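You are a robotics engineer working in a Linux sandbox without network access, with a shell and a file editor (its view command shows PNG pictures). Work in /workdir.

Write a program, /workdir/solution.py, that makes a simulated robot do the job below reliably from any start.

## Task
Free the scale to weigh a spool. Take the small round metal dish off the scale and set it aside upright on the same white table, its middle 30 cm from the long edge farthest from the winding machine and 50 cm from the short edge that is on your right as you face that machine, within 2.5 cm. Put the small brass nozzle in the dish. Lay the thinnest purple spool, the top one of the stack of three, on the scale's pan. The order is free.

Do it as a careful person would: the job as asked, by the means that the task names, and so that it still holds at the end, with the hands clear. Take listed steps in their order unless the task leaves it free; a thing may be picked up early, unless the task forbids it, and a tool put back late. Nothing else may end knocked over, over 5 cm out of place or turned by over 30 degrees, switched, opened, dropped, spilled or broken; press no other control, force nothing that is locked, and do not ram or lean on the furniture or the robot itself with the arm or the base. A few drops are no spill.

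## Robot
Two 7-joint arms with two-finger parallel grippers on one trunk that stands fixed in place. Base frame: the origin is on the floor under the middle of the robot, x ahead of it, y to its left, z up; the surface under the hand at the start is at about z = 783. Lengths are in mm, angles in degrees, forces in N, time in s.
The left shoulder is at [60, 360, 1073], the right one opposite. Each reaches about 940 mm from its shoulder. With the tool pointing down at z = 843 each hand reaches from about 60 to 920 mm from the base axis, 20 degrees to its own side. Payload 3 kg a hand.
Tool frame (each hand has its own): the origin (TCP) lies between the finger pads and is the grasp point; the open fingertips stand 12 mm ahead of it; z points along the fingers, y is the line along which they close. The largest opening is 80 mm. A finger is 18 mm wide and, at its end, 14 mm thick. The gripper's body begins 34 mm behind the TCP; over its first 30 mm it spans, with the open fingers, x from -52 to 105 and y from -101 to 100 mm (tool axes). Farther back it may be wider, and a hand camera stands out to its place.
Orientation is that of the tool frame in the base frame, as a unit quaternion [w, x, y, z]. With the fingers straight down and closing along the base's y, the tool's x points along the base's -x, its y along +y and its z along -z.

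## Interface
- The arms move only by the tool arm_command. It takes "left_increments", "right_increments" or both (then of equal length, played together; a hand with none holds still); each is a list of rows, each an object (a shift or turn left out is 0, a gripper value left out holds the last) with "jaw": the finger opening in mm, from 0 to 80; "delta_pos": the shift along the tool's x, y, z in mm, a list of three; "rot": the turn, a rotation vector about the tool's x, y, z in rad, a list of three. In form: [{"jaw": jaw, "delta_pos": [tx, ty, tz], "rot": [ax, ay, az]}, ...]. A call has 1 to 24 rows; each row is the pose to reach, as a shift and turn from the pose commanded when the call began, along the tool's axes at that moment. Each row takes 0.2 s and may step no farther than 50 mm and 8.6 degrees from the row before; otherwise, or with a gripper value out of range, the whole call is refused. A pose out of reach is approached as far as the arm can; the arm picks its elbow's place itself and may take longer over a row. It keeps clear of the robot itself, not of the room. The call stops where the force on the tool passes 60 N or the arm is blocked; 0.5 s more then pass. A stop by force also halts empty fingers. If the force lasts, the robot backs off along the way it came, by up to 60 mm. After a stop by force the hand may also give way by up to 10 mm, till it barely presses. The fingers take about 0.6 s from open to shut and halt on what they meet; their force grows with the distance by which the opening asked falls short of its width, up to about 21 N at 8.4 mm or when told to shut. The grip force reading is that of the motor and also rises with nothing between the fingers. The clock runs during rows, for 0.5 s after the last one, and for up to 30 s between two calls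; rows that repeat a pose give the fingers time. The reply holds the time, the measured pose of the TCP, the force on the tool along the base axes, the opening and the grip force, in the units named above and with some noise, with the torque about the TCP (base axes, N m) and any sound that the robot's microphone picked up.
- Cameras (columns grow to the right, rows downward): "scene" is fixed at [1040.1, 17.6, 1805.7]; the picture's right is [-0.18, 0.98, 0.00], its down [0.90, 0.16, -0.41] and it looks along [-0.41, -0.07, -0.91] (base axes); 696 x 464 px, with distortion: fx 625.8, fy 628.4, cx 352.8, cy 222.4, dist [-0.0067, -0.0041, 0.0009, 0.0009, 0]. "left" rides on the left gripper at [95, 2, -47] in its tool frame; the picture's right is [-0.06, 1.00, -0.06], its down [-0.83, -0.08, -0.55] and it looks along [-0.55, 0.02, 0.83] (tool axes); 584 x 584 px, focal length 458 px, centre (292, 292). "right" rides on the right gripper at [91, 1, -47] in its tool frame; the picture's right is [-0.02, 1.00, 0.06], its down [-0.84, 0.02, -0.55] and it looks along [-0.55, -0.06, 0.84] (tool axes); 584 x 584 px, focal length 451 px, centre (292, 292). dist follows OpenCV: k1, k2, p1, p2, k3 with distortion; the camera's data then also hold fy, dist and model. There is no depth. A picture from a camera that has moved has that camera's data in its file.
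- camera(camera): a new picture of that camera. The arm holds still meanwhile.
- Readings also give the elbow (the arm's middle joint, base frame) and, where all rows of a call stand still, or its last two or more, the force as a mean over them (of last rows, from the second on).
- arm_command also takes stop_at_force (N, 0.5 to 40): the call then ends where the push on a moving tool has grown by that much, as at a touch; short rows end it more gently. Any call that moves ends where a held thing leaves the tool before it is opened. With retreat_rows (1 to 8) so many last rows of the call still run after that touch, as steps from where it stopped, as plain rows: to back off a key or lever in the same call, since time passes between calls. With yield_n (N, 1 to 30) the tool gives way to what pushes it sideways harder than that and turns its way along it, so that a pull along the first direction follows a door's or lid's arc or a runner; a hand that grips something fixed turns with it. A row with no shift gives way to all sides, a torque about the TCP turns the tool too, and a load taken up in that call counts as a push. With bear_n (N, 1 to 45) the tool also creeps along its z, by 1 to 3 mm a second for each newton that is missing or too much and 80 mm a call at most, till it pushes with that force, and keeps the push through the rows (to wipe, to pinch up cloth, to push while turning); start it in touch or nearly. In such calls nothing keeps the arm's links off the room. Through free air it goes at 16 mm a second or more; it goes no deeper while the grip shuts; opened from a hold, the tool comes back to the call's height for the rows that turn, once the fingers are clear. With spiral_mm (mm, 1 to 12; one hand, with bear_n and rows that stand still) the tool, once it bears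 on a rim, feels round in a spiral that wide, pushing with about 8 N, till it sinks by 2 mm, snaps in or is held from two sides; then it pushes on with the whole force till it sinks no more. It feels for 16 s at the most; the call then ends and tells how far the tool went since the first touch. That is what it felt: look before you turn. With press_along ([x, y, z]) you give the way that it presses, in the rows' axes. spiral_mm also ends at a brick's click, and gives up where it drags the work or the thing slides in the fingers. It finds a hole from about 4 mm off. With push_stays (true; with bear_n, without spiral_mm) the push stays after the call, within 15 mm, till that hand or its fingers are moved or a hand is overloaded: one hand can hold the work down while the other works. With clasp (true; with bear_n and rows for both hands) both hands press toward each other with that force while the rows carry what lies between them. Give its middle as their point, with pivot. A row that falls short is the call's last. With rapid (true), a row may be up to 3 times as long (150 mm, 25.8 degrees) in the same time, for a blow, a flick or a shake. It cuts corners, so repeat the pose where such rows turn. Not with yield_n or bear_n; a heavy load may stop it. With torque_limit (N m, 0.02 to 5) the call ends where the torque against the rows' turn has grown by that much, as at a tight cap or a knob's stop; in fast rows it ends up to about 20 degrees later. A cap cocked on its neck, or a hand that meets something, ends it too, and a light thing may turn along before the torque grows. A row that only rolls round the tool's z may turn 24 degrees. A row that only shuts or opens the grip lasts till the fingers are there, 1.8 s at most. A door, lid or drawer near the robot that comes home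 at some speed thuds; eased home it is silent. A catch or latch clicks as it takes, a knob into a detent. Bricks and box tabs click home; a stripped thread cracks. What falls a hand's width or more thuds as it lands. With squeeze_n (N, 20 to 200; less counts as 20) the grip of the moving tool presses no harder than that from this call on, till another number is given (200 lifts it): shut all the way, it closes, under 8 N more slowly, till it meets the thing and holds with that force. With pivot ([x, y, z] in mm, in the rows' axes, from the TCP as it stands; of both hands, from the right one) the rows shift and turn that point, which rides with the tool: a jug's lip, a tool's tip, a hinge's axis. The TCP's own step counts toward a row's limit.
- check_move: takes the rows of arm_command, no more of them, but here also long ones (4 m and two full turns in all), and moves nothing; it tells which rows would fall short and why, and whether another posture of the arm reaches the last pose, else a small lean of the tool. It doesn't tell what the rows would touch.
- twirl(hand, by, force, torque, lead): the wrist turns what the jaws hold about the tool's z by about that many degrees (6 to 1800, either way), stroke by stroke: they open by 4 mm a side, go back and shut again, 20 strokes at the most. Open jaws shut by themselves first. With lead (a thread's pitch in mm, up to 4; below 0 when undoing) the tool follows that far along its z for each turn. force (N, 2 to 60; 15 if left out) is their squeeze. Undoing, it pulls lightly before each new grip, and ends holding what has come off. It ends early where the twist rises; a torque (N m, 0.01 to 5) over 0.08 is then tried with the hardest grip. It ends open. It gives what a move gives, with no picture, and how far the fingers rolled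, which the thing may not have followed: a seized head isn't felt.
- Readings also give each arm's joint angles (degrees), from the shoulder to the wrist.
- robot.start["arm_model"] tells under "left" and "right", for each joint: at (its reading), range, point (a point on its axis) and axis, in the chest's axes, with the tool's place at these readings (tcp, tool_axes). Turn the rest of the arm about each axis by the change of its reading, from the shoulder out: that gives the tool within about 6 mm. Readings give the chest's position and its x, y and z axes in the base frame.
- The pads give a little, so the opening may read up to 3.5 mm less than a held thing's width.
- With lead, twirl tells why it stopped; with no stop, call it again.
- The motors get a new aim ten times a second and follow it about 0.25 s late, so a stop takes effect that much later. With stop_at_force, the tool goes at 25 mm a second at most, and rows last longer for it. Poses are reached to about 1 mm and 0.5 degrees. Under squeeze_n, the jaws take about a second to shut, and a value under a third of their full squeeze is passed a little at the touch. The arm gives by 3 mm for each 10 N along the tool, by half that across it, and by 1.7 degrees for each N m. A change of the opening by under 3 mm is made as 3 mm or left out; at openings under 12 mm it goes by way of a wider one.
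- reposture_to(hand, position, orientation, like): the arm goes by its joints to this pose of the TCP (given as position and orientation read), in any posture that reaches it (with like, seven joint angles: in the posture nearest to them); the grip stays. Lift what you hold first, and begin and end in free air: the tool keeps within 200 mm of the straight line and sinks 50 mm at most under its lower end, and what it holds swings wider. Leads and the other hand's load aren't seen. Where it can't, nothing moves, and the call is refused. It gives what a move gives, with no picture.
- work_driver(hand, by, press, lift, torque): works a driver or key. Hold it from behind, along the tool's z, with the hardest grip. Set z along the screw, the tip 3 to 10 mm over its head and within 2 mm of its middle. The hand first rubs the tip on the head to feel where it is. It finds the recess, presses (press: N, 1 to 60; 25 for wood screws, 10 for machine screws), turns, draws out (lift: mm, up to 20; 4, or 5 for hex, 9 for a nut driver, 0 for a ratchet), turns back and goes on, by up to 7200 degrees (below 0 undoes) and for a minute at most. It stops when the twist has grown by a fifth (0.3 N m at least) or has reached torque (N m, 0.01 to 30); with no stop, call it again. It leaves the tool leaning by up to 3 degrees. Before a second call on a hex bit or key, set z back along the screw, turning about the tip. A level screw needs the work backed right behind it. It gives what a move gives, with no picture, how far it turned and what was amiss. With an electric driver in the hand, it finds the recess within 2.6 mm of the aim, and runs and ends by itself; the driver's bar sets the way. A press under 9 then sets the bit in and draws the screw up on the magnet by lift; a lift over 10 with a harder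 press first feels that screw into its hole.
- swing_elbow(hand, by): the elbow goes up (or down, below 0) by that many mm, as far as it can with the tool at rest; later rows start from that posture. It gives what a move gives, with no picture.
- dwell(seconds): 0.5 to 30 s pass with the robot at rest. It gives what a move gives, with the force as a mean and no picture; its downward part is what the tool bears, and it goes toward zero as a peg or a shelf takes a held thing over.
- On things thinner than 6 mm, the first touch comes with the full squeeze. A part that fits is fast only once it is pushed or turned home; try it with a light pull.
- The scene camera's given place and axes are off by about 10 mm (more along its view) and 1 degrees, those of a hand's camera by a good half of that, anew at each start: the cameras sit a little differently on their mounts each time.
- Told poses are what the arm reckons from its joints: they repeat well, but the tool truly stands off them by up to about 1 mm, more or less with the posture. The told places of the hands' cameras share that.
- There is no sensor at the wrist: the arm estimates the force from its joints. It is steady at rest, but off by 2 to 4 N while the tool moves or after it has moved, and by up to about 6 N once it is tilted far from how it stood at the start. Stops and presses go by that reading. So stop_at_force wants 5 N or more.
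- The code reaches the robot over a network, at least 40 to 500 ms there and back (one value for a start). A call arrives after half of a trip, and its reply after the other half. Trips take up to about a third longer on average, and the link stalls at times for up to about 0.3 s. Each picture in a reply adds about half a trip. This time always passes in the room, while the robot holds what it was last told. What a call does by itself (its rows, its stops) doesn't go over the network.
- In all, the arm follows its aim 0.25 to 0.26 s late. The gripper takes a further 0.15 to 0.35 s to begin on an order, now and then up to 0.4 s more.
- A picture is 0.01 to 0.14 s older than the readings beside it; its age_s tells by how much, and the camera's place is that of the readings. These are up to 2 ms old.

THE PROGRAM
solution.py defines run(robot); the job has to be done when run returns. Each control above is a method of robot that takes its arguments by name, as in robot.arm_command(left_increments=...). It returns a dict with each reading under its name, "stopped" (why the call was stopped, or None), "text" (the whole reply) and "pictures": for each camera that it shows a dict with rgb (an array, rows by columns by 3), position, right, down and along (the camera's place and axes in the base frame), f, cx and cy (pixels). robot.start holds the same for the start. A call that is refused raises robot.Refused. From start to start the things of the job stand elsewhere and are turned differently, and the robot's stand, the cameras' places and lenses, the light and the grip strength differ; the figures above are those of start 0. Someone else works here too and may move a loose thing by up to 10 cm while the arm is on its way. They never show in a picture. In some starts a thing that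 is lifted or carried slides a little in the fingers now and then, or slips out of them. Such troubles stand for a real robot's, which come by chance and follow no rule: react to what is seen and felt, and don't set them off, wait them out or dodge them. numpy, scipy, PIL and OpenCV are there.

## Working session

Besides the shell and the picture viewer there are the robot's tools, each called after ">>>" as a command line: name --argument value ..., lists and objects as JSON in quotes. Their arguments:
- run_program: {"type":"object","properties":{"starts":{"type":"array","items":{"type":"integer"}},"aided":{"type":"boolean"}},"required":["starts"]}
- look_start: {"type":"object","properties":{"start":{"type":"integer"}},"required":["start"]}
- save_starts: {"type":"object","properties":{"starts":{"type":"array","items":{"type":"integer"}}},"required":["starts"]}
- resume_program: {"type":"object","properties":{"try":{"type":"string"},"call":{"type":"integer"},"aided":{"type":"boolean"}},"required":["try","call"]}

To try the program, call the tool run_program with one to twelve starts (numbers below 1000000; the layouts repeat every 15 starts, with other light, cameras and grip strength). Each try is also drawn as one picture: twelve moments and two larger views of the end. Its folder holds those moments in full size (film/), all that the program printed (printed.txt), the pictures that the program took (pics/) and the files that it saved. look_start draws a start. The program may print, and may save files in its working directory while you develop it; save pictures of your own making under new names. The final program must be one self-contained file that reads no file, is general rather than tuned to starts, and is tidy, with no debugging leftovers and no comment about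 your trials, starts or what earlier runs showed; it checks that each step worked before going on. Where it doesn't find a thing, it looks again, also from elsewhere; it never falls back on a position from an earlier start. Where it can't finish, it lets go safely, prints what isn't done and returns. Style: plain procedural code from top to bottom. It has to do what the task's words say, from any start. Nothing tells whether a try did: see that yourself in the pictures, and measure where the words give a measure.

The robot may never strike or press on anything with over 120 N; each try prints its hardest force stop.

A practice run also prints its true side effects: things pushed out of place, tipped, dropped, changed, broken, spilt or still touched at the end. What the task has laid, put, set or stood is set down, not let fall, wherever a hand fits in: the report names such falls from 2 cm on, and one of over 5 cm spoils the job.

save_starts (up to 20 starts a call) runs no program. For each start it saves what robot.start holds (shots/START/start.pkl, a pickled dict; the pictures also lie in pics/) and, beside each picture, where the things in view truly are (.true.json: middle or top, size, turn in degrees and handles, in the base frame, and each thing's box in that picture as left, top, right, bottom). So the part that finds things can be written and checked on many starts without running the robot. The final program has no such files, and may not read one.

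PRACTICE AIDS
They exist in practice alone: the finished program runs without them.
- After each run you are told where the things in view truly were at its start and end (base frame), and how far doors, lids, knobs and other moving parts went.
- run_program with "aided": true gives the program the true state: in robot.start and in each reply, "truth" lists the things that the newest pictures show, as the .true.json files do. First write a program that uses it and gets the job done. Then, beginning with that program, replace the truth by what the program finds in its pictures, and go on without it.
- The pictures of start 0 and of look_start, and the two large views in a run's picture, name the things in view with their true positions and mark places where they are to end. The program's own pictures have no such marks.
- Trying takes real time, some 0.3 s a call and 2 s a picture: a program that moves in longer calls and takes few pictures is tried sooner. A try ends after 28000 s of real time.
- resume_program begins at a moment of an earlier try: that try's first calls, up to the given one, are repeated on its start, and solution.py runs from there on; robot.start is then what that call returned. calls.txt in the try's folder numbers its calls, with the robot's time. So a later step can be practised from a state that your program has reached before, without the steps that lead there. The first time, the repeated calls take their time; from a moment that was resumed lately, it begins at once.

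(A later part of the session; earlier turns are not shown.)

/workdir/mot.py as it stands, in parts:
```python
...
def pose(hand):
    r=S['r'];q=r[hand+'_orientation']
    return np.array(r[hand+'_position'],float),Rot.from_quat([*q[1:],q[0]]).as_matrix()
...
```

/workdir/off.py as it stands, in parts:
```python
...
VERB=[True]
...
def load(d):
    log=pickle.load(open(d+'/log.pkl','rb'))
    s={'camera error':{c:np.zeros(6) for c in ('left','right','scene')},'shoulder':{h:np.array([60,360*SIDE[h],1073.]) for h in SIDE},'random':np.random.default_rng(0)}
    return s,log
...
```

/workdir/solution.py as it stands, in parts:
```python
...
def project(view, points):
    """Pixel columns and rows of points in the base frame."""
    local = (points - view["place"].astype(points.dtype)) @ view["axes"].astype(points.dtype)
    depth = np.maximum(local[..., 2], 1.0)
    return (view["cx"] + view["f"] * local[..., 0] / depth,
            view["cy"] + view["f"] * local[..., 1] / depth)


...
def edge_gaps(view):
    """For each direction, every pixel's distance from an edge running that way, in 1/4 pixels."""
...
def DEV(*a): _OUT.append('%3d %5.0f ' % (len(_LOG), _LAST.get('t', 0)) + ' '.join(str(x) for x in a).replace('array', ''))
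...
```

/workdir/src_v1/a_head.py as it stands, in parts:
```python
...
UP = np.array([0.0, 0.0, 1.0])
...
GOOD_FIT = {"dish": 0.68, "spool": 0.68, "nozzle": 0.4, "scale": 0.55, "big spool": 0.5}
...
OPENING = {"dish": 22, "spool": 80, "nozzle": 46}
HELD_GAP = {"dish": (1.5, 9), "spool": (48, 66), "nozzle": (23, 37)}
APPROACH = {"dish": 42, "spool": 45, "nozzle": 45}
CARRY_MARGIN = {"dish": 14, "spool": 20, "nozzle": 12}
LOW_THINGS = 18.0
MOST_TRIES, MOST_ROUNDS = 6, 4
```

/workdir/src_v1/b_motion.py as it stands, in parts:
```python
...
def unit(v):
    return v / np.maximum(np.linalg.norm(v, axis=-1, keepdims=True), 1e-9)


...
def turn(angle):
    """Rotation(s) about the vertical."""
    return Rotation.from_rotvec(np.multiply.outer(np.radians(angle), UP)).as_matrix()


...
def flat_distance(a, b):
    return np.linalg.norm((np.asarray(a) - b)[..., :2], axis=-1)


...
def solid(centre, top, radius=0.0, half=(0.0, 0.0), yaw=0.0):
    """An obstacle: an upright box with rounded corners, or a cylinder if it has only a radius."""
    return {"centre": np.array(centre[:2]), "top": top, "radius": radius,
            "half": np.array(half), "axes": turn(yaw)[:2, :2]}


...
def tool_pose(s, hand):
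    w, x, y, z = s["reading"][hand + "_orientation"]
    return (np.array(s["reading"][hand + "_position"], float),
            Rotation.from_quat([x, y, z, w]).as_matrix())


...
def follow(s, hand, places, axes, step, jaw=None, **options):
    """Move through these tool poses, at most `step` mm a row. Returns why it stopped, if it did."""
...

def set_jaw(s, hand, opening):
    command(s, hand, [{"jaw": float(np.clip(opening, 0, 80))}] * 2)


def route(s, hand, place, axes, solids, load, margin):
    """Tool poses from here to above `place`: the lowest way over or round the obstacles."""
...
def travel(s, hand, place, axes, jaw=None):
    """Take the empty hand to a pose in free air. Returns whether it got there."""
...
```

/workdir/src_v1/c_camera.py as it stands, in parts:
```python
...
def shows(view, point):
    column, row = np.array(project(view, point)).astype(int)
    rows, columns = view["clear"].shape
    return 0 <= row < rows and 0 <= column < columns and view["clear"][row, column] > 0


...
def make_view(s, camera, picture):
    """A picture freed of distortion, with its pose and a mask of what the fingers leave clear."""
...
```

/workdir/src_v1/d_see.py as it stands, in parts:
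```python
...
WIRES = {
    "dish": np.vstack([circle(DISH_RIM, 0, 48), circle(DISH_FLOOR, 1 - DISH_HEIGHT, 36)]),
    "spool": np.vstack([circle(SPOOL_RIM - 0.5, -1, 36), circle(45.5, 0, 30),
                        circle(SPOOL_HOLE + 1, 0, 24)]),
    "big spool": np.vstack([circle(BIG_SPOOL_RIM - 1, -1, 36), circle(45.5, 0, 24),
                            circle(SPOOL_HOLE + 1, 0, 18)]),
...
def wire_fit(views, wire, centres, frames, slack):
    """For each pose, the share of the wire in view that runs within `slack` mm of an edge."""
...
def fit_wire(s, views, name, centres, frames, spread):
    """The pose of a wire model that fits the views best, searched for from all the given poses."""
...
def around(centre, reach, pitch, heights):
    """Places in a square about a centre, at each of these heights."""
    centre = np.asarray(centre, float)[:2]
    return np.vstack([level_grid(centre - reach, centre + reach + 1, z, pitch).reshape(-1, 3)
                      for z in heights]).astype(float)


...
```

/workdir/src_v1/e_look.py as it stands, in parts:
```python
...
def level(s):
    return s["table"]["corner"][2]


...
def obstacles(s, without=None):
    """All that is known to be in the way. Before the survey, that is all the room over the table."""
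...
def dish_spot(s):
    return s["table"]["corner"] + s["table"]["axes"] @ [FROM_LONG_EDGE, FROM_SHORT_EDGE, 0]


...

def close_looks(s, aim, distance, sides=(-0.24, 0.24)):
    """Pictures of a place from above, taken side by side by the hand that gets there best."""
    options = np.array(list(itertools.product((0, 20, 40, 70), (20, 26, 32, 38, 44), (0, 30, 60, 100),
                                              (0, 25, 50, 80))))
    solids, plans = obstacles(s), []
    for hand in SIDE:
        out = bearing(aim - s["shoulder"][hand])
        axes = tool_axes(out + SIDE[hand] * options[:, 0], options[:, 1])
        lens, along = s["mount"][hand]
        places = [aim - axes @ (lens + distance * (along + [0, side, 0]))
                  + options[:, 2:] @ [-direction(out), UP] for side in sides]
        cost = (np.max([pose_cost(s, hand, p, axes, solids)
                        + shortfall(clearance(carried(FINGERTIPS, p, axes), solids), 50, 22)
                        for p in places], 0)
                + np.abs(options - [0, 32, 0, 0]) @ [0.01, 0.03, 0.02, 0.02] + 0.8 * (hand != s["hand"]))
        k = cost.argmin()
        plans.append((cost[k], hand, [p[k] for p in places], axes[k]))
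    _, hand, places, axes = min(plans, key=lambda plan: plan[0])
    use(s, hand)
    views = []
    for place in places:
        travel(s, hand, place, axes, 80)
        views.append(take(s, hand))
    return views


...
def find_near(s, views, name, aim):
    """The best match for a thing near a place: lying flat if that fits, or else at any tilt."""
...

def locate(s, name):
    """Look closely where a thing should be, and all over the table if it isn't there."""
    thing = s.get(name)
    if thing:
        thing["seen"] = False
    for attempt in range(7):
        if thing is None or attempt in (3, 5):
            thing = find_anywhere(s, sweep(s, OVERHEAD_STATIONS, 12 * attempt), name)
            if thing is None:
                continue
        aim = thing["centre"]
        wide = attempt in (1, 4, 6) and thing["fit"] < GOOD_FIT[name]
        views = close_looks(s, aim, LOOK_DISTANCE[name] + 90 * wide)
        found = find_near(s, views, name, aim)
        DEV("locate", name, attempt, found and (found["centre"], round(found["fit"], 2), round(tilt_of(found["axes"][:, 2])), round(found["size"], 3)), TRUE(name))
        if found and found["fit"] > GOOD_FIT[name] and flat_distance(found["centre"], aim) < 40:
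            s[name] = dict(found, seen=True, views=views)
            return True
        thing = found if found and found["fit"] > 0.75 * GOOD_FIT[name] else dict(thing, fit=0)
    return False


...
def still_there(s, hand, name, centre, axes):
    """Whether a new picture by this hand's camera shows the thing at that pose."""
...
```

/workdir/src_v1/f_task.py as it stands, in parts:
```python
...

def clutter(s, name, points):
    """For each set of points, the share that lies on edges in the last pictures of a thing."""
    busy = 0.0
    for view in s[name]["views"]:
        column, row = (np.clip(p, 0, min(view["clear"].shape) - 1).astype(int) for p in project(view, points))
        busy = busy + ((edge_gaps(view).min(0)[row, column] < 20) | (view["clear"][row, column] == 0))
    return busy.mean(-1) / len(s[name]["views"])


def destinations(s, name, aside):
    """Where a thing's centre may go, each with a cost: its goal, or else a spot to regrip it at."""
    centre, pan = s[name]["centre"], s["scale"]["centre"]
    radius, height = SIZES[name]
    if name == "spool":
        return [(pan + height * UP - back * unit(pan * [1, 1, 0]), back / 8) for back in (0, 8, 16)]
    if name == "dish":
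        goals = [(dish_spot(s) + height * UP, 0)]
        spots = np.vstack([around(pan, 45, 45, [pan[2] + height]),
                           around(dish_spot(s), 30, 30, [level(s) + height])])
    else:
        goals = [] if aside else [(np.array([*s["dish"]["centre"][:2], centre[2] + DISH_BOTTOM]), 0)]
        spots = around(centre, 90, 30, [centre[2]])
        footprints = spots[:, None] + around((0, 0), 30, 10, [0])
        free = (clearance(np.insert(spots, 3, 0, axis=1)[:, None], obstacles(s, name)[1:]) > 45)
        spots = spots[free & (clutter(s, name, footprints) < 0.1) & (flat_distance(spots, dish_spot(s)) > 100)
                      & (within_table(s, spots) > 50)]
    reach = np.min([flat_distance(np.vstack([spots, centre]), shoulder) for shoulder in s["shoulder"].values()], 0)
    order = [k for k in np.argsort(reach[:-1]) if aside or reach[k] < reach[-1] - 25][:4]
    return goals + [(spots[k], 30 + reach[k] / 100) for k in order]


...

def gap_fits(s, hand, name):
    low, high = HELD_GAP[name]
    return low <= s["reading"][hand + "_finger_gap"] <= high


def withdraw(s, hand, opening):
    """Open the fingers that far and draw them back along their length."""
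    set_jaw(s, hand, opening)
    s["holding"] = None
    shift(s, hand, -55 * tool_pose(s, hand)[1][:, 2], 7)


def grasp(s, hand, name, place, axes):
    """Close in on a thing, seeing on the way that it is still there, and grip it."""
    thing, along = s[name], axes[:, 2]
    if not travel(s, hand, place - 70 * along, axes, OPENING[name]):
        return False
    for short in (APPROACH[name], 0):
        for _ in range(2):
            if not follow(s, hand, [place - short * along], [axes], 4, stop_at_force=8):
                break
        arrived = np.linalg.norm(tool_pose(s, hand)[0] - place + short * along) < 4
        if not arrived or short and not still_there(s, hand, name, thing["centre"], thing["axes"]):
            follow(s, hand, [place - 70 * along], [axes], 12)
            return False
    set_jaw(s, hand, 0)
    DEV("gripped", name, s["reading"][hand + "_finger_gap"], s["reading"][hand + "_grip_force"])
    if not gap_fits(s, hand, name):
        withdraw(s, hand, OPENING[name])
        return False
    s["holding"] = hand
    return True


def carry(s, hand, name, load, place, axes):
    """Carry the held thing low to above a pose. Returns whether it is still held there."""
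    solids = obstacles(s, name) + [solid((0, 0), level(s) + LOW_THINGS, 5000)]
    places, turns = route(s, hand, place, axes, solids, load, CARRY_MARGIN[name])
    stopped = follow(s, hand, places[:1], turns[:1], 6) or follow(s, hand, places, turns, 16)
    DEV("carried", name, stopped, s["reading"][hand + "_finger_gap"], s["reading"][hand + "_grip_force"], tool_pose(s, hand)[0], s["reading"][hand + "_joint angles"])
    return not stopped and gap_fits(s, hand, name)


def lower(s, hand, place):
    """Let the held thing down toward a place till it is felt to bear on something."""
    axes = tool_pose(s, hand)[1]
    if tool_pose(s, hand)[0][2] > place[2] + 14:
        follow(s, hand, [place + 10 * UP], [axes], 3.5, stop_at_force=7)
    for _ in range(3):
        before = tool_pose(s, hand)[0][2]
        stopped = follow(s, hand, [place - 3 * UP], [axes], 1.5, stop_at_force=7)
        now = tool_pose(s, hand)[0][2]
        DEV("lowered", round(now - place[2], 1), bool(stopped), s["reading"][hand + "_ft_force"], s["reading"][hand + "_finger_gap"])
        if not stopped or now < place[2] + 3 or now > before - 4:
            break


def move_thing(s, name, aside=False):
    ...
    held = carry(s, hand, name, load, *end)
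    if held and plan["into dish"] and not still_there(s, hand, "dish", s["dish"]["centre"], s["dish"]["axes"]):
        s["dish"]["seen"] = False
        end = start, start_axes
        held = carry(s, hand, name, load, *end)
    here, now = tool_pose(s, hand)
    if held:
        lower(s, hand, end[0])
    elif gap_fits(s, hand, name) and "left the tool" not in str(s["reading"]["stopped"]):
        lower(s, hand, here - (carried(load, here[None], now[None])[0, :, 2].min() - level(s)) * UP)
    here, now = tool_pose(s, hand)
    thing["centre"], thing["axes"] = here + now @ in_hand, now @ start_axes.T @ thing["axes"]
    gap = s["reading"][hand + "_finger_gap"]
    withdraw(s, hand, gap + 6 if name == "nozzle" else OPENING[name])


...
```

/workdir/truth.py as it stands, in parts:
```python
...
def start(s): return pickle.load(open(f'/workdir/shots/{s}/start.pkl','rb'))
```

```bash
cd /workdir && cat > t3.py <<'E'
from off import *
VERB[0]=False
def state_views(log,idx):
    s=pickle.loads(pickle.dumps(log[idx[0]]['state']));V=[]
    for i in idx:
        s['reading']=log[i]['reading'];V.append(make_view(s,log[i]['cam'],log[i]))
    return s,V
if __name__=='__main__':
  for d in sorted(glob.glob('runs/011_*')):
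    log=pickle.load(open(d+'/log.pkl','rb'));i=0;out=[]
    while i<len(log):
        if log[i]['tag'].startswith('close_looks'):
            s,V=state_views(log,[i,i+1]);sc=s['scale']
            if all(shows(v,sc['centre']) for v in V):
                f=wire_fit(V,WIRES['scale'],sc['centre'][None],sc['axes'][None],4)[0]
                cs=around(sc['centre']+[40,-50,0],110,7,[sc['centre'][2]]);fr=turn(np.arange(-30,31,3.))@sc['axes']
                t=time.time();g=fit_wire(s,V,'scale',np.tile(cs,(len(fr),1)),np.repeat(fr,len(cs),0),(3,1,0,1.2,0.005))
                out.append('%s %.2f/%.2f d%.0f'%(log[i]['tag'][12:14],f,g['fit'],flat_distance(g['centre'],sc['centre'])))
            i+=1
        i+=1
    print(d[9:],out,round(time.time()-t,1))
E
python3 t3.py
```

```text
start10 ['di 0.86/0.76 d1', 'sp 0.86/0.79 d2', 'sp 0.86/0.76 d1'] 0.2
start11 ['di 0.76/0.80 d3', 'sp 0.77/0.83 d3', 'sp 0.84/0.76 d1'] 0.2
start12 ['di 0.83/0.85 d3', 'sp 0.85/0.77 d2', 'sp 0.83/0.81 d2'] 0.2
start13 ['di 0.81/0.81 d2', 'sp 0.82/0.78 d2', 'sp 0.84/0.78 d2'] 0.2
start14 ['di 0.86/0.76 d2', 'sp 0.86/0.79 d1', 'sp 0.84/0.75 d1'] 0.2
start2 ['di 0.82/0.78 d2', 'sp 0.86/0.77 d1', 'sp 0.87/0.79 d1'] 0.2
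start3 ['di 0.83/0.80 d1', 'sp 0.86/0.78 d2', 'sp 0.84/0.83 d1'] 0.2
start5 ['di 0.79/0.74 d2', 'sp 0.82/0.79 d2', 'sp 0.77/0.75 d2', 'sp 0.74/0.75 d2'] 0.2
start6 ['di 0.78/0.77 d3', 'sp 0.77/0.80 d2', 'sp 0.79/0.80 d2'] 0.2
start7 ['di 0.85/0.86 d2', 'sp 0.85/0.82 d1', 'sp 0.87/0.85 d1'] 0.2
start8 ['di 0.78/0.78 d2', 'sp 0.81/0.77 d2', 'sp 0.83/0.80 d1'] 0.2
start9 ['di 0.86/0.83 d2', 'sp 0.86/0.83 d2', 'sp 0.85/0.85 d2'] 0.2
```

```bash
cd /workdir && cat > ed.py <<'E'
def sub(f,a,b):
    f='/workdir/src/'+f
    t=open(f).read(); assert t.count(a)==1,(f,a,t.count(a)); open(f,'w').write(t.replace(a,b))
def func(f,name,new):
    import re
    f='/workdir/src/'+f
    t=open(f).read(); m=re.search(r'^def '+name+r'\(.*?(?=^\n\n(?:def |# |[A-Z_]+ =)|\Z)',t,re.S|re.M); assert m,name
    open(f,'w').write(t[:m.start()]+new.strip('\n')+'\n'+t[m.end():])
E
python3 - <<'E'
from ed import *
sub('b_motion.py','''def set_jaw(''','''def ease(s, hand, place, axes, step):
    """Move gently to a pose, or till something holds the tool back. Returns whether it got there.

    The force reading swings when the arm starts to move, so a stop counts as a touch only where
    the reading at rest bears it out.
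    """
    way = unit(place - tool_pose(s, hand)[0])
    free = way @ s["reading"][hand + "_ft_force"]
    for _ in range(10):
        stopped = follow(s, hand, [place], [axes], step, stop_at_force=TOUCH_FORCE)
        DEV("ease", round(np.linalg.norm(place - tool_pose(s, hand)[0]), 1), bool(stopped), round(free - way @ s["reading"][hand + "_ft_force"], 1))
        if not stopped or free - way @ s["reading"][hand + "_ft_force"] > TOUCH_FORCE + 2:
            break
    return np.linalg.norm(place - tool_pose(s, hand)[0]) < 4


def set_jaw(''')
sub('a_head.py','LOW_THINGS = 18.0\n','LOW_THINGS = 18.0\nSLIDE_DROP, EMPTY_GAP, TOUCH_FORCE = 20.0, 1.5, 9.0\n')
sub('a_head.py','"nozzle": 12}','"nozzle": 10}')
sub('e_look.py','''def locate(s, name):''','''def follow_scale(s, views):
    """Find the scale anew in close pictures that show it, since it too may have been moved."""
    pan = s["scale"]["centre"]
    if all(shows(view, pan) for view in views):
        centres, frames = around(pan, 110, 7, [pan[2]]), turn(np.arange(-30, 31, 3.0)) @ s["scale"]["axes"]
        scale = fit_wire(s, views, "scale", np.tile(centres, (len(frames), 1)),
                         np.repeat(frames, len(centres), 0), (3, 0, 0, 1.2, 0.005))
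        DEV("scale", scale["centre"] - pan, round(scale["fit"], 2))
        if scale["fit"] > GOOD_FIT["scale"] + 0.1:
            s["scale"] = scale


def locate(s, name):''')
sub('e_look.py','''        found = find_near(s, views, name, aim)
''','''        follow_scale(s, views)
        found = find_near(s, views, name, aim)
''')
func('f_task.py','gap_fits','''
def holds(s, hand):
    """Whether the fingers still have something between them."""
    reading = s["reading"]
    return reading[hand + "_finger_gap"] > EMPTY_GAP and "left the tool" not in str(reading["stopped"])


def gap_fits(s, hand, name):
    low, high = HELD_GAP[name]
    return low <= s["reading"][hand + "_finger_gap"] <= high
''')
func('f_task.py','grasp','''
def grasp(s, hand, name, place, axes):
    """Close in on a thing, seeing on the way that it is still there, and grip it."""
    thing, along = s[name], axes[:, 2]
    if not travel(s, hand, place - 70 * along, axes, OPENING[name]):
        return False
    if not (ease(s, hand, place - APPROACH * along, axes, 4)
            and still_there(s, hand, name, thing["centre"], thing["axes"])
            and ease(s, hand, place, axes, 4)):
        follow(s, hand, [place - 70 * along], [axes], 12)
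        return False
    set_jaw(s, hand, 0)
    DEV("gripped", name, s["reading"][hand + "_finger_gap"], s["reading"][hand + "_grip_force"])
    if not gap_fits(s, hand, name):
        withdraw(s, hand, OPENING[name])
        return False
    s["holding"] = hand
    return True
''')
sub('a_head.py','APPROACH = {"dish": 42, "spool": 45, "nozzle": 45}\n','')
sub('a_head.py','LOW_THINGS = 18.0\n','APPROACH, LOW_THINGS = 44.0, 20.0\n')
func('f_task.py','carry','''
def carry(s, hand, name, load, place, axes):
    """Carry the held thing low to above a pose. Returns whether it got there.

    The grip is read after the lift and shortly before the end: a thing that has slid hangs lower.
    """
    solids = obstacles(s, name) + [solid((0, 0), level(s) + LOW_THINGS, 5000)]
    for short, step in ((np.inf, 6), (75, 16), (0, 16)):
        sunk = [0, 0, 0 if gap_fits(s, hand, name) else SLIDE_DROP, 0]
        places, turns = route(s, hand, place, axes, solids, load + sunk, CARRY_MARGIN[name])
        count = max(np.sum(flat_distance(places, place) >= short), 1)
        stopped = follow(s, hand, places[:count], turns[:count], step)
        DEV("carried", name, stopped and stopped[:60], s["reading"][hand + "_finger_gap"], tool_pose(s, hand)[0])
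        if stopped or not holds(s, hand):
            return False
    return True
''')
func('f_task.py','lower','''
def lower(s, hand, place):
    """Let the held thing down toward a place till it is felt to bear on something."""
    here, axes = tool_pose(s, hand)
    if here[2] < place[2] + 12 or ease(s, hand, place + 8 * UP, axes, 3.5):
        ease(s, hand, place - 5 * UP, axes, 1.5)
    DEV("lowered", round(tool_pose(s, hand)[0][2] - place[2], 1), s["reading"][hand + "_ft_force"], s["reading"][hand + "_finger_gap"])
''')
sub('f_task.py','''    elif gap_fits(s, hand, name) and "left the tool" not in str(s["reading"]["stopped"]):''','''    elif holds(s, hand):''')
func('f_task.py','clutter','''
def clutter(s, name, points):
    """For each set of points, the share that the last pictures of a thing don't show to be bare."""
    bare, seen = 0, 0
    for view in s[name]["views"]:
        column, row = (np.clip(p, 0, min(view["clear"].shape) - 1).astype(int)
                       for p in project(view, points))
        clear = view["clear"][row, column]
        bare, seen = bare + clear * (edge_gaps(view).min(0)[row, column] >= 20), seen + clear
    return 1 - (bare / np.maximum(seen, 1)).mean(-1)
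''')
sub('f_task.py','spots = around(centre, 90, 30, [centre[2]])','spots = around(centre, 120, 20, [centre[2]])')
sub('f_task.py','(flat_distance(spots, dish_spot(s)) > 100)','(flat_distance(spots, dish_spot(s)) > 90)')
E
./build.sh dev; grep -n "def shift" -A4 solution.py; grep -n "shift(s" solution.py
```

```text
1218 solution.py
229:def shift(s, hand, by, step, **options):
230-    here, now = tool_pose(s, hand)
231-    return follow(s, hand, [here + by], [now], step, **options)
232-
233-
229:def shift(s, hand, by, step, **options):
1054:    shift(s, hand, -55 * tool_pose(s, hand)[1][:, 2], 7)
```

>>> run_program --starts '[3,5,11,15,16,17,18,19,20,21]' --aided true

```text
start 3: the program ran to its end; ended at 205 s after 112 calls; force stops 0; side effects: none; picture: runs/012_start3/film.png
truly, at the start (base frame, mm): sample pan middle [854.0, 65.0, 894.0], turned -86.0 degrees; weighing table top top [648.0, -32.0, 788.0], turned -91.0 degrees; brass nozzle middle [730.0, -325.0, 805.0], turned -43.0 degrees; filament spool middle [580.0, 61.0, 924.0], turned 148.0 degrees; counting scale pan top [859.0, 102.0, 876.0], turned -14.0 degrees; filament spool middle [579.0, 65.0, 879.0], turned -141.0 degrees; filament spool middle [578.0, 53.0, 821.0], turned -90.0 degrees; cleaning rag middle [501.0, -236.0, 789.0], its own corners [[414.0, -135.0, 789.0], [441.0, -350.0, 789.0], [580.0, -336.0, 789.0], [554.0, -121.0, 789.0]], 100% lying open
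truly, at the end (base frame, mm): sample pan middle [639.0, -178.0, 806.0], turned -83.0 degrees; weighing table top top [648.0, -32.0, 788.0], turned -91.0 degrees; brass nozzle middle [621.0, -170.0, 809.0], turned -39.0 degrees; filament spool middle [858.0, 103.0, 896.0], turned 148.0 degrees; counting scale pan top [859.0, 102.0, 876.0], turned -14.0 degrees; filament spool middle [592.0, -527.0, 821.0], turned -91.0 degrees; work order middle [551.0, 375.0, 789.0], its own corners [[438.0, 437.0, 788.0], [456.0, 290.0, 788.0], [664.0, 314.0, 789.0], [647.0, 461.0, 790.0]], 100% lying open
truly, parts that move: counting scale tare key slides from 0 (shut) to 2 (open) mm: -0 at the start, -0 to -0 on the way, -0 at the end; line fifteen winder clamp lever turns from 0 (shut) to 70 (open) degrees: 0 at the start, 0 to 0 on the way, 0 at the end
Done: the dish set aside at its spot on the table
Done: the top spool laid on the scale's pan
Done: the nozzle put in the dish

start 5: the program ran to its end; ended at 228 s after 120 calls; force stops 0; side effects: none; picture: runs/012_start5/film.png
truly, at the start (base frame, mm): sample pan middle [799.0, 237.0, 892.0], turned 24.0 degrees; weighing table top top [635.0, 31.0, 786.0], turned -85.0 degrees; brass nozzle middle [814.0, -410.0, 803.0], turned -54.0 degrees; filament spool middle [561.0, 103.0, 922.0], turned 151.0 degrees; counting scale pan top [818.0, 177.0, 874.0], turned -7.0 degrees; filament spool middle [554.0, 102.0, 877.0], turned 132.0 degrees; marker pen middle [781.0, -144.0, 795.0], turned -71.0 degrees; cleaning rag middle [512.0, -189.0, 787.0], its own corners [[414.0, -98.0, 787.0], [465.0, -309.0, 787.0], [602.0, -279.0, 787.0], [551.0, -68.0, 787.0]], 100% lying open;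 filament spool middle [543.0, 97.0, 819.0], turned -92.0 degrees; filament spool middle [636.0, -467.0, 819.0], turned -85.0 degrees; counting scale tare key middle [869.0, 20.0, 839.0], slid to -0.0 (shut 0.0, open 2.0)
truly, at the end (base frame, mm): sample pan middle [644.0, -113.0, 804.0], turned 27.0 degrees; weighing table top top [635.0, 31.0, 786.0], turned -85.0 degrees; brass nozzle middle [639.0, -117.0, 807.0], turned -54.0 degrees; filament spool middle [817.0, 179.0, 894.0], turned 150.0 degrees; counting scale pan top [818.0, 177.0, 874.0], turned -7.0 degrees; work order middle [492.0, 425.0, 786.0], its own corners [[373.0, 472.0, 786.0], [407.0, 328.0, 786.0], [612.0, 377.0, 786.0], [578.0, 521.0, 787.0]], 100% lying open; filament spool middle [636.0, -467.0, 819.0], turned -85.0 degrees
truly, parts that move: counting scale tare key slides from 0 (shut) to 2 (open) mm: -0 at the start, -0 to -0 on the way, -0 at the end; line fifteen winder length dial turns from 0 (shut) to 100 (open) degrees: 100 at the start, 100 to 100 on the way, 100 at the end; line fifteen winder clamp lever turns from 0 (shut) to 70 (open) degrees: 0 at the start, 0 to 0 on the way, 0 at the end
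Done: the dish set aside at its spot on the table
Done: the top spool laid on the scale's pan
Done: the nozzle put in the dish

start 11: the program ran to its end; ended at 249 s after 138 calls; force stops 0; side effects: none; picture: runs/012_start11/film.png
truly, at the start (base frame, mm): sample pan middle [843.0, -16.0, 890.0], turned 17.0 degrees; weighing table top top [624.0, -88.0, 784.0], turned -95.0 degrees; brass nozzle middle [788.0, -576.0, 801.0], turned 46.0 degrees; filament spool middle [550.0, -12.0, 920.0], turned -174.0 degrees; counting scale pan top [836.0, 38.0, 872.0], turned -18.0 degrees; filament spool middle [553.0, -11.0, 875.0], turned -27.0 degrees; filament spool middle [547.0, -13.0, 817.0], turned -110.0 degrees; counting scale middle [825.0, 4.0, 828.0], turned -18.0 degrees; cleaning rag middle [463.0, -281.0, 785.0], its own corners [[384.0, -174.0, 785.0], [394.0, -391.0, 785.0], [535.0, -387.0, 785.0], [524.0, -170.0, 785.0]], 100% lying open; work order middle [558.0, 325.0, 785.0], its own corners [[450.0, 394.0, 785.0], [456.0, 246.0, 785.0], [666.0, 255.0, 785.0], [659.0, 403.0, 786.0]], 100% lying open; filament spool middle [533.0, -578.0, 817.0], turned -95.0 degrees
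truly, at the end (base frame, mm): sample pan middle [605.0, -231.0, 802.0], turned 30.0 degrees; weighing table top top [624.0, -88.0, 784.0], turned -95.0 degrees; brass nozzle middle [606.0, -234.0, 805.0], turned 52.0 degrees; filament spool middle [837.0, 37.0, 892.0], turned -174.0 degrees; counting scale pan top [836.0, 38.0, 872.0], turned -18.0 degrees; filament spool middle [533.0, -578.0, 817.0], turned -95.0 degrees; work order middle [558.0, 325.0, 785.0], its own corners [[450.0, 394.0, 785.0], [456.0, 246.0, 785.0], [666.0, 255.0, 785.0], [659.0, 403.0, 786.0]], 100% lying open; cleaning rag middle [463.0, -281.0, 785.0], its own corners [[384.0, -174.0, 785.0], [394.0, -391.0, 785.0], [535.0, -387.0, 785.0], [524.0, -170.0, 785.0]], 100% lying open
truly, parts that move: counting scale tare key slides from 0 (shut) to 2 (open) mm: -0 at the start, -0 to -0 on the way, -0 at the end
Done: the dish set aside at its spot on the table
Done: the top spool laid on the scale's pan
Done: the nozzle put in the dish

start 15: the program ran to its end; ended at 231 s after 132 calls; force stops 0; side effects: none; picture: runs/012_start15/film.png
truly, at the start (base frame, mm): sample pan middle [811.0, 167.0, 889.0], turned 130.0 degrees; weighing table top top [672.0, 60.0, 783.0], turned -88.0 degrees; brass nozzle middle [869.0, -293.0, 800.0], turned 30.0 degrees; filament spool middle [585.0, 140.0, 919.0], turned -22.0 degrees; counting scale pan top [880.0, 203.0, 871.0], turned -13.0 degrees; filament spool middle [585.0, 144.0, 874.0], turned -84.0 degrees; filament spool middle [590.0, 141.0, 816.0], turned -97.0 degrees; work order middle [554.0, 461.0, 783.0], its own corners [[438.0, 517.0, 783.0], [463.0, 371.0, 783.0], [670.0, 406.0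, 783.0], [645.0, 552.0, 784.0]], 100% lying open; cleaning rag middle [535.0, -152.0, 784.0], its own corners [[444.0, -55.0, 784.0], [482.0, -269.0, 784.0], [620.0, -248.0, 784.0], [583.0, -34.0, 784.0]], 100% lying open; counting scale middle [872.0, 168.0, 827.0], turned -13.0 degrees
truly, at the end (base frame, mm): sample pan middle [666.0, -87.0, 801.0], turned 153.0 degrees; weighing table top top [672.0, 60.0, 783.0], turned -88.0 degrees; brass nozzle middle [673.0, -90.0, 804.0], turned 30.0 degrees; filament spool middle [882.0, 203.0, 891.0], turned -21.0 degrees; counting scale pan top [880.0, 203.0, 871.0], turned -13.0 degrees; work order middle [554.0, 461.0, 783.0], its own corners [[438.0, 517.0, 783.0], [463.0, 371.0, 783.0], [670.0, 406.0, 783.0], [645.0, 552.0, 784.0]], 100% lying open; filament spool middle [642.0, -437.0, 816.0], turned -88.0 degrees
truly, parts that move: counting scale tare key slides from 0 (shut) to 2 (open) mm: -0 at the start, -0 to -0 on the way, -0 at the end; line fifteen winder clamp lever turns from 0 (shut) to 70 (open) degrees: 0 at the start, 0 to 0 on the way, 0 at the end
Done: the dish set aside at its spot on the table
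Done: the top spool laid on the scale's pan
Done: the nozzle put in the dish

start 16: the program ran to its end; ended at 254 s after 123 calls; force stops 0; side effects: none; picture: runs/012_start16/film.png
truly, at the start (base frame, mm): sample pan middle [911.0, 211.0, 880.0], turned 109.0 degrees; weighing table top top [657.0, 18.0, 775.0], turned -91.0 degrees; brass nozzle middle [696.0, -343.0, 792.0], turned -146.0 degrees; filament spool middle [575.0, 95.0, 911.0], turned -4.0 degrees; counting scale pan top [863.0, 158.0, 863.0], turned -11.0 degrees; cleaning rag middle [512.0, -188.0, 775.0], its own corners [[424.0, -87.0, 776.0], [453.0, -303.0, 776.0], [592.0, -287.0, 776.0], [564.0, -72.0, 776.0]], 100% lying open; filament spool middle [606.0, -477.0, 808.0], turned -91.0 degrees; filament spool middle [573.0, 89.0, 866.0], turned -130.0 degrees; work order middle [556.0, 424.0, 775.0], its own corners [[442.0, 484.0, 775.0], [461.0, 337.0, 775.0], [669.0, 364.0, 775.0], [650.0, 511.0, 776.0]], 100% lying open
truly, at the end (base frame, mm): sample pan middle [652.0, -125.0, 792.0], turned 140.0 degrees; weighing table top top [657.0, 18.0, 775.0], turned -91.0 degrees; brass nozzle middle [653.0, -125.0, 795.0], turned -103.0 degrees; filament spool middle [863.0, 155.0, 883.0], turned -5.0 degrees; counting scale pan top [863.0, 158.0, 863.0], turned -11.0 degrees; filament spool middle [606.0, -477.0, 808.0], turned -91.0 degrees; work order middle [556.0, 424.0, 775.0], its own corners [[442.0, 484.0, 775.0], [461.0, 337.0, 775.0], [669.0, 364.0, 775.0], [650.0, 511.0, 776.0]], 100% lying open
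truly, parts that move: line fifteen winder length dial turns from 0 (shut) to 100 (open) degrees: 100 at the start, 100 to 100 on the way, 100 at the end; line fifteen winder clamp lever turns from 0 (shut) to 70 (open) degrees: 0 at the start, 0 to 0 on the way, 0 at the end; counting scale tare key slides from 0 (shut) to 2 (open) mm: -0 at the start, -0 to -0 on the way, -0 at the end; line fifteen winder emergency stop knob slides from 0 (shut) to 14 (open) mm: 0 at the start, 0 to 0 on the way, 0 at the end; line fifteen winder reset button slides from 0 (shut) to 4 (open) mm: -0 at the start, -0 to -0 on the way, -0 at the end; line fifteen winder start button slides from 0 (shut) to 4 (open) mm: -0 at the start, -0 to -0 on the way, -0 at the end
Done: the dish set aside at its spot on the table
Done: the top spool laid on the scale's pan
Done: the nozzle put in the dish

start 17: the program ran to its end; ended at 257 s after 129 calls; force stops 0; side effects: none; picture: runs/012_start17/film.png
truly, at the start (base frame, mm): sample pan middle [804.0, 18.0, 894.0], turned -118.0 degrees; weighing table top top [648.0, -73.0, 789.0], turned -97.0 degrees; brass nozzle middle [780.0, -360.0, 806.0], turned -34.0 degrees; filament spool middle [592.0, 14.0, 925.0], turned -77.0 degrees; counting scale pan top [873.0, 49.0, 877.0], turned -21.0 degrees; filament spool middle [589.0, 14.0, 880.0], turned -143.0 degrees; filament spool middle [583.0, 12.0, 822.0], turned -87.0 degrees; work order middle [592.0, 342.0, 789.0], its own corners [[485.0, 414.0, 789.0], [488.0, 266.0, 789.0], [698.0, 270.0, 789.0], [695.0, 418.0, 790.0]], 100% lying open; cleaning rag middle [482.0, -261.0, 789.0], its own corners [[406.0, -152.0, 790.0], [411.0, -369.0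, 790.0], [551.0, -369.0, 790.0], [546.0, -152.0, 790.0]], 100% lying open
truly, at the end (base frame, mm): sample pan middle [624.0, -215.0, 806.0], turned -118.0 degrees; weighing table top top [648.0, -73.0, 789.0], turned -97.0 degrees; brass nozzle middle [623.0, -217.0, 809.0], turned -35.0 degrees; filament spool middle [879.0, 49.0, 897.0], turned -74.0 degrees; counting scale pan top [873.0, 49.0, 877.0], turned -21.0 degrees; filament spool middle [544.0, -560.0, 822.0], turned -97.0 degrees; work order middle [592.0, 342.0, 789.0], its own corners [[485.0, 414.0, 789.0], [488.0, 266.0, 789.0], [698.0, 270.0, 789.0], [695.0, 418.0, 790.0]], 100% lying open
truly, parts that move: counting scale tare key slides from 0 (shut) to 2 (open) mm: -0 at the start, -0 to -0 on the way, -0 at the end; line fifteen winder spindle turns from 0 (shut) to 360 (open) degrees: 0 at the start, 0 to 0 on the way, 0 at the end
Done: the dish set aside at its spot on the table
Done: the top spool laid on the scale's pan
Done: the nozzle put in the dish

start 18: the program ran to its end; ended at 256 s after 141 calls; force stops 0; side effects: none; picture: runs/012_start18/film.png
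truly, at the start (base frame, mm): sample pan middle [854.0, 65.0, 894.0], turned -86.0 degrees; weighing table top top [648.0, -32.0, 788.0], turned -91.0 degrees; brass nozzle middle [730.0, -325.0, 805.0], turned -43.0 degrees; filament spool middle [580.0, 61.0, 924.0], turned 148.0 degrees; counting scale pan top [859.0, 102.0, 876.0], turned -14.0 degrees; filament spool middle [579.0, 65.0, 879.0], turned -141.0 degrees; cleaning rag middle [501.0, -236.0, 789.0], its own corners [[414.0, -135.0, 789.0], [441.0, -350.0, 789.0], [580.0, -336.0, 789.0], [554.0, -121.0, 789.0]], 100% lying open; filament spool middle [578.0, 53.0, 821.0], turned -90.0 degrees; filament spool middle [592.0, -527.0, 821.0], turned -91.0 degrees
truly, at the end (base frame, mm): sample pan middle [642.0, -177.0, 806.0], turned -65.0 degrees; weighing table top top [648.0, -32.0, 788.0], turned -91.0 degrees; brass nozzle middle [640.0, -177.0, 809.0], turned -41.0 degrees; filament spool middle [859.0, 100.0, 896.0], turned 148.0 degrees; counting scale pan top [859.0, 102.0, 876.0], turned -14.0 degrees; filament spool middle [592.0, -527.0, 821.0], turned -91.0 degrees; work order middle [551.0, 375.0, 789.0], its own corners [[438.0, 437.0, 788.0], [456.0, 290.0, 788.0], [664.0, 314.0, 789.0], [647.0, 461.0, 790.0]], 100% lying open
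truly, parts that move: counting scale tare key slides from 0 (shut) to 2 (open) mm: -0 at the start, -0 to -0 on the way, -0 at the end; line fifteen winder clamp lever turns from 0 (shut) to 70 (open) degrees: 0 at the start, 0 to 0 on the way, 0 at the end; line fifteen winder emergency stop knob slides from 0 (shut) to 14 (open) mm: 0 at the start, 0 to 0 on the way, 0 at the end; line fifteen winder reset button slides from 0 (shut) to 4 (open) mm: -0 at the start, -0 to -0 on the way, -0 at the end; line fifteen winder start button slides from 0 (shut) to 4 (open) mm: -0 at the start, -0 to -0 on the way, -0 at the end
Done: the dish set aside at its spot on the table
Done: the top spool laid on the scale's pan
Done: the nozzle put in the dish

start 19: the program ran to its end; ended at 220 s after 118 calls; force stops 0; side effects: none; picture: runs/012_start19/film.png
truly, at the start (base frame, mm): sample pan middle [923.0, 81.0, 892.0], turned -171.0 degrees; weighing table top top [671.0, -84.0, 786.0], turned -96.0 degrees; brass nozzle middle [749.0, -472.0, 803.0], turned 164.0 degrees; filament spool middle [588.0, -26.0, 922.0], turned -108.0 degrees; counting scale pan top [857.0, 24.0, 874.0], turned -9.0 degrees; filament spool middle [585.0, -21.0, 877.0], turned 64.0 degrees; cleaning rag middle [509.0, -277.0, 787.0], its own corners [[431.0, -169.0, 787.0], [441.0, -386.0, 787.0], [581.0, -383.0, 787.0], [571.0, -166.0, 787.0]], 100% lying open; filament spool middle [584.0, -6.0, 819.0], turned -115.0 degrees
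truly, at the end (base frame, mm): sample pan middle [659.0, -225.0, 804.0], turned -156.0 degrees; weighing table top top [671.0, -84.0, 786.0], turned -96.0 degrees; brass nozzle middle [655.0, -232.0, 807.0], turned 179.0 degrees; filament spool middle [857.0, 23.0, 894.0], turned -109.0 degrees; counting scale pan top [857.0, 24.0, 874.0], turned -9.0 degrees; filament spool middle [579.0, -574.0, 819.0], turned -96.0 degrees
truly, parts that move: counting scale tare key slides from 0 (shut) to 2 (open) mm: -0 at the start, -0 to -0 on the way, -0 at the end; line fifteen winder clamp lever turns from 0 (shut) to 70 (open) degrees: 0 at the start, 0 to 0 on the way, 0 at the end
Done: the dish set aside at its spot on the table
Done: the top spool laid on the scale's pan
Done: the nozzle put in the dish

start 20: the program ran to its end; ended at 221 s after 125 calls; force stops 0; side effects: none; picture: runs/012_start20/film.png
truly, at the start (base frame, mm): sample pan middle [799.0, 237.0, 892.0], turned 24.0 degrees; weighing table top top [635.0, 31.0, 786.0], turned -85.0 degrees; brass nozzle middle [814.0, -410.0, 803.0], turned -54.0 degrees; filament spool middle [561.0, 103.0, 922.0], turned 151.0 degrees; counting scale pan top [818.0, 177.0, 874.0], turned -7.0 degrees; filament spool middle [554.0, 102.0, 877.0], turned 132.0 degrees; filament spool middle [543.0, 97.0, 819.0], turned -92.0 degrees; cleaning rag middle [512.0, -189.0, 787.0], its own corners [[414.0, -98.0, 787.0], [465.0, -309.0, 787.0], [602.0, -279.0, 787.0], [551.0, -68.0, 787.0]], 100% lying open
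truly, at the end (base frame, mm): sample pan middle [645.0, -116.0, 804.0], turned 22.0 degrees; weighing table top top [635.0, 31.0, 786.0], turned -85.0 degrees; brass nozzle middle [643.0, -116.0, 807.0], turned -37.0 degrees; filament spool middle [818.0, 177.0, 894.0], turned 150.0 degrees; counting scale pan top [818.0, 177.0, 874.0], turned -7.0 degrees; work order middle [493.0, 424.0, 786.0], its own corners [[373.0, 472.0, 786.0], [407.0, 328.0, 786.0], [612.0, 377.0, 786.0], [578.0, 521.0, 787.0]], 100% lying open; filament spool middle [636.0, -467.0, 819.0], turned -85.0 degrees
truly, parts that move: line fifteen winder length dial turns from 0 (shut) to 100 (open) degrees: 100 at the start, 100 to 100 on the way, 100 at the end; line fifteen winder clamp lever turns from 0 (shut) to 70 (open) degrees: 0 at the start, 0 to 0 on the way, 0 at the end; counting scale tare key slides from 0 (shut) to 2 (open) mm: -0 at the start, -0 to -0 on the way, -0 at the end; line fifteen winder emergency stop knob slides from 0 (shut) to 14 (open) mm: 0 at the start, 0 to 0 on the way, 0 at the end; line fifteen winder reset button slides from 0 (shut) to 4 (open) mm: -0 at the start, -0 to -0 on the way, -0 at the end; line fifteen winder speed dial turns from 0 (shut) to 100 (open) degrees: 50 at the start, 50 to 50 on the way, 50 at the end; line fifteen winder start button slides from 0 (shut) to 4 (open) mm: -0 at the start, -0 to -0 on the way, -0 at the end
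Done: the dish set aside at its spot on the table
Done: the top spool laid on the scale's pan
Done: the nozzle put in the dish

start 21: the program ran to its end; ended at 259 s after 116 calls; force stops 0; side effects: none; picture: runs/012_start21/film.png
truly, at the start (base frame, mm): sample pan middle [916.0, 178.0, 879.0], turned -177.0 degrees; weighing table top top [713.0, 39.0, 773.0], turned -91.0 degrees; brass nozzle middle [819.0, -393.0, 790.0], turned -73.0 degrees; filament spool middle [603.0, 117.0, 909.0], turned -63.0 degrees; counting scale pan top [882.0, 189.0, 861.0], turned -11.0 degrees; filament spool middle [602.0, 113.0, 864.0], turned -179.0 degrees; cleaning rag middle [568.0, -166.0, 774.0], its own corners [[481.0, -66.0, 774.0], [509.0, -281.0, 774.0], [649.0, -266.0, 774.0], [620.0, -51.0, 774.0]], 100% lying open; filament spool middle [612.0, 118.0, 806.0], turned -109.0 degrees; filament spool middle [662.0, -456.0, 806.0], turned -91.0 degrees
truly, at the end (base frame, mm): sample pan middle [708.0, -109.0, 791.0], turned -164.0 degrees; weighing table top top [713.0, 39.0, 773.0], turned -91.0 degrees; brass nozzle middle [707.0, -111.0, 794.0], turned -74.0 degrees; filament spool middle [882.0, 184.0, 881.0], turned -66.0 degrees; counting scale pan top [882.0, 189.0, 861.0], turned -11.0 degrees; filament spool middle [662.0, -456.0, 806.0], turned -91.0 degrees; work order middle [614.0, 445.0, 773.0], its own corners [[500.0, 506.0, 773.0], [519.0, 359.0, 773.0], [727.0, 385.0, 773.0], [709.0, 532.0, 774.0]], 100% lying open
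truly, parts that move: counting scale tare key slides from 0 (shut) to 2 (open) mm: -0 at the start, -0 to -0 on the way, -0 at the end; line fifteen winder clamp lever turns from 0 (shut) to 70 (open) degrees: 0 at the start, 0 to 0 on the way, 0 at the end; line fifteen winder length dial turns from 0 (shut) to 100 (open) degrees: 100 at the start, 100 to 100 on the way, 100 at the end; line fifteen winder reset button slides from 0 (shut) to 4 (open) mm: -0 at the start, -0 to -0 on the way, -0 at the end; line fifteen winder emergency stop knob slides from 0 (shut) to 14 (open) mm: 0 at the start, 0 to 0 on the way, 0 at the end
Done: the dish set aside at its spot on the table
Done: the top spool laid on the scale's pan
Done: the nozzle put in the dish
```

```bash
cd /workdir && cat > sm.py <<'E'
import sys,re,glob
# one line of events per run
for d in sorted(glob.glob('/workdir/runs/'+sys.argv[1]+'*'),key=lambda d:(d.split('_')[0],int(re.findall(r'start(\d+)',d)[0]))):
    o=[d.split('/')[-1], '%ddone'%open(d+'/printed.txt').read().count('Done:')]
    g=0
    for l in open(d+'/dev.txt').read().split('\n'):
        w=l.split()
        if len(w)<4: continue
        k=w[2]
        if k=='plan': o.append('| %s c%s%s'%(w[3][:3],w[4],w[5][2:3]))
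        if k=='gripped': g=float(w[4]);o.append('g%s'%w[4])
        if k=='still' and float(w[4])<0.6: o.append('(still %s %s)'%(w[3][:3],w[4]))
        if k=='ease' and w[4]=='True': o.append('e%s/%s'%(w[3],w[5]))
        if k=='lowered': o.append('L%s'%w[3])
        if k=='carried' and w[4]=='None' and abs(float(w[5])-g)>2: o.append('SLID%s'%w[5])
        if k=='STOP': o.append('SLIP' if 'left the tool' in l else 'STOP:'+' '.join(w[3:16]))
        if k=='locate' and (w[4]!='0'): o.append('loc%s%s'%(w[3][:3],w[4]))
    print(' '.join(o))
E
python3 sm.py 012
```

```text
012_start3 3done | dis c0.06l g4.2 L-0.1 | spo c0.11l g56.5 L-1.1 | noz c1.22r g30.8 SLIP | noz c0.59r g31.0 SLIP
012_start5 3done | dis c0.0l g4.2 L-0.6 | spo c0.0l g55.4 e6.4/2.4 e6.3/2.2 e6.2/2.1 e6.1/2.3 e6.0/1.3 e6.1/1.6 e6.1/1.6 e6.0/2.0 e5.9/1.5 e5.9/1.8 L0.9 | noz c1.06r g31.2 e6.9/0.5 e6.7/0.1 e6.7/1.1 e6.8/0.1 e6.7/-0.3 e6.6/-0.6 e6.7/0.7 e6.7/0.5 e6.6/1.6 e6.6/0.7 L1.5
012_start11 3done | dis c0.67r g4.4 e4.4/-0.1 L-0.8 | spo c0.66l g54.6 e4.8/-0.2 e4.7/1.1 e4.7/1.0 e4.6/2.5 e4.9/0.4 e4.8/1.4 e4.8/2.0 e4.7/1.8 e3.9/1.2 e4.0/2.4 L-1.0 | noz c0.66r g30.7 SLIP locnoz1 | noz c0.46r g30.7 e5.2/-0.9 e5.3/-1.4 e5.3/-2.4 e5.3/-1.9 e5.4/-2.5 e5.4/-1.9 e5.5/-1.5 e5.4/-2.0 e5.4/-1.9 e5.4/-1.9 L0.3
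012_start15 3done | dis c0.0l (still dis 0.0) locdis1 | dis c0.22l g4.6 L-1.3 | spo c0.02l g56.5 e7.3/0.4 e7.3/0.6 e7.4/2.5 e7.0/3.5 e7.0/1.8 e7.0/1.9 e7.2/3.9 e6.9/2.5 e7.2/2.1 e7.2/3.8 L2.1 | noz c1.26r g30.6 e5.9/-0.1 e5.9/-0.1 e5.9/-0.5 e6.0/-0.6 e6.0/-1.4 e6.0/-0.9 e5.8/-1.5 e6.1/-1.5 e5.8/-0.8 e5.8/-1.1 L0.7
012_start16 3done | dis c0.3l g4.0 L-1.4 | spo c0.0l g54.5 e8.1/3.3 e8.0/3.1 e7.9/4.3 e8.1/1.8 e8.1/4.8 e7.9/1.2 e8.1/2.3 e7.9/3.8 e7.8/4.3 e7.8/2.6 L2.8 | noz c4.2r g31.4 e5.2/0.5 e5.2/1.7 e5.2/1.2 e5.1/0.7 e5.2/1.6 e5.3/1.4 e5.0/1.2 e5.1/1.0 e5.1/0.8 e5.0/1.0 L-0.1
012_start17 3done | dis c0.5r g4.6 e5.3/-0.5 e5.3/-1.3 e5.3/-0.7 e5.3/-0.9 e5.3/-0.2 e5.2/0.1 e5.4/0.0 e5.2/0.3 e5.3/1.3 e5.2/1.0 L0.1 | spo c1.87l g57.8 e5.7/1.5 e5.6/0.4 e5.8/0.7 e5.4/0.3 e5.9/-0.4 e6.7/1.0 e5.3/0.5 e5.6/-0.1 e6.4/1.0 e5.5/-0.5 L0.1 | noz c0.52r g31.2 e6.4/-1.4 e6.3/-1.0 e6.4/-0.9 e6.3/-0.6 e6.4/0.5 e6.1/0.5 e6.1/0.7 e6.3/1.8 e6.3/1.2 e6.4/0.3 L1.2
012_start18 3done | dis c0.08l (still dis 0.05) locdis1 | dis c0.64l g2.9 e6.8/-1.4 e7.1/1.5 e7.2/0.9 e7.1/-1.0 e7.4/1.1 e7.4/1.6 e7.2/0.2 e7.2/0.9 e7.2/0.8 e7.2/0.2 L2.2 | spo c0.13l g56.3 e6.3/3.0 e6.4/0.2 e6.2/0.8 e6.4/1.4 e6.4/2.1 e6.6/1.2 e7.9/1.0 e6.4/1.9 e6.6/2.4 e6.7/2.6 L1.5 | noz c1.05r g30.4 e5.6/-0.9 e5.6/-1.3 e5.3/-1.6 e5.3/-0.7 e5.3/-1.1 e5.4/-0.9 e5.3/-0.1 e5.5/0.4 e5.4/0.5 e5.6/-0.0 L0.5
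012_start19 3done | dis c3.05l g4.9 L0.4 | spo c1.04l g55.9 e6.1/1.7 e6.3/1.8 e6.1/0.5 e6.1/0.6 e6.0/3.7 e6.1/0.7 e6.1/1.8 e6.1/2.6 e6.0/3.0 e5.9/3.0 L0.9 | noz c1.51r g31.2 e6.3/0.6 e6.4/-1.5 e6.4/-0.0 e6.3/-0.8 e6.3/-1.9 e6.5/-1.6 e6.4/-2.2 e6.3/-1.3 e6.3/-1.5 e6.3/-1.2 L1.3
012_start20 3done | dis c0.0l g4.5 e5.5/1.2 L0.4 | spo c0.0l g55.4 L-1.4 | noz c1.56r g31.0 SLIP | noz c0.59r g30.7 e7.5/1.0 e7.7/1.4 e7.4/1.4 e7.4/1.0 e7.4/1.2 e7.4/0.6 e7.5/1.8 e7.5/1.0 e7.5/1.2 e7.4/1.2 L2.4
012_start21 3done | dis c0.68l g4.5 e6.0/1.7 e6.0/1.6 e6.4/2.0 L1.0 | spo c0.12l g54.6 e4.2/0.5 e4.1/8.1 e4.1/1.2 e3.7/1.8 e3.5/0.1 L-1.5 | noz c2.05r g30.8 e6.1/-0.3 e5.9/0.1 e5.7/0.6 e5.7/0.6 e5.8/-0.2 e5.8/0.9 e5.7/0.4 e5.7/0.5 L0.7
```

```bash
cd /workdir && python3 -c "
from PIL import Image
a=Image.open('runs/011_start11/film/07_116s.png');b=Image.open('runs/011_start3/film/07_118s.png');print(a.size)
M=Image.new('RGB',(1200,750))
M.paste(a.crop((280,210,480,460)).resize((600,750),Image.LANCZOS),(0,0));M.paste(b.crop((280,210,480,460)).resize((600,750),Image.LANCZOS),(600,0));M.save('/tmp/m.png')"
python3 - <<'E'
import pickle
for d in ('011_start3','011_start11','011_start10','011_start8'):
    L=pickle.load(open('/workdir/runs/%s/log.pkl'%d,'rb'))
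    print(d,[(p['tag'][-5:],p['reading']['left_ft_force']) for p in L[20:25]])
E
```

```text
(640, 400)
011_start3 [('spool', [-0.9, 0.4, -0.9]), ('spool', [-1.4, -1.6, 0.1]), ('spool', [-0.1, -0.1, -0.3]), ('spool', [-1.9, -0.4, -1.3]), ('spool', [-1.2, 0.2, -1.0])]
011_start11 [('spool', [2.5, 0.5, -0.9]), ('spool', [2.9, -0.8, 0.4]), ('spool', [2.9, -0.5, 0.7]), ('spool', [1.9, 1.6, -0.8]), ('spool', [2.0, 1.0, 0.1])]
011_start10 [('spool', [-0.4, -0.4, 0.0]), ('spool', [0.2, -0.6, -0.1]), ('spool', [0.6, -0.8, -0.7]), ('spool', [0.0, -1.0, -0.7]), ('spool', [1.3, -0.9, -1.0])]
011_start8 [('spool', [1.5, -1.7, 1.8]), ('spool', [0.0, -1.5, 0.6]), ('spool', [-0.7, 1.9, 2.0]), ('spool', [1.6, -1.6, -0.4]), ('spool', [0.8, -0.7, -0.1])]
```

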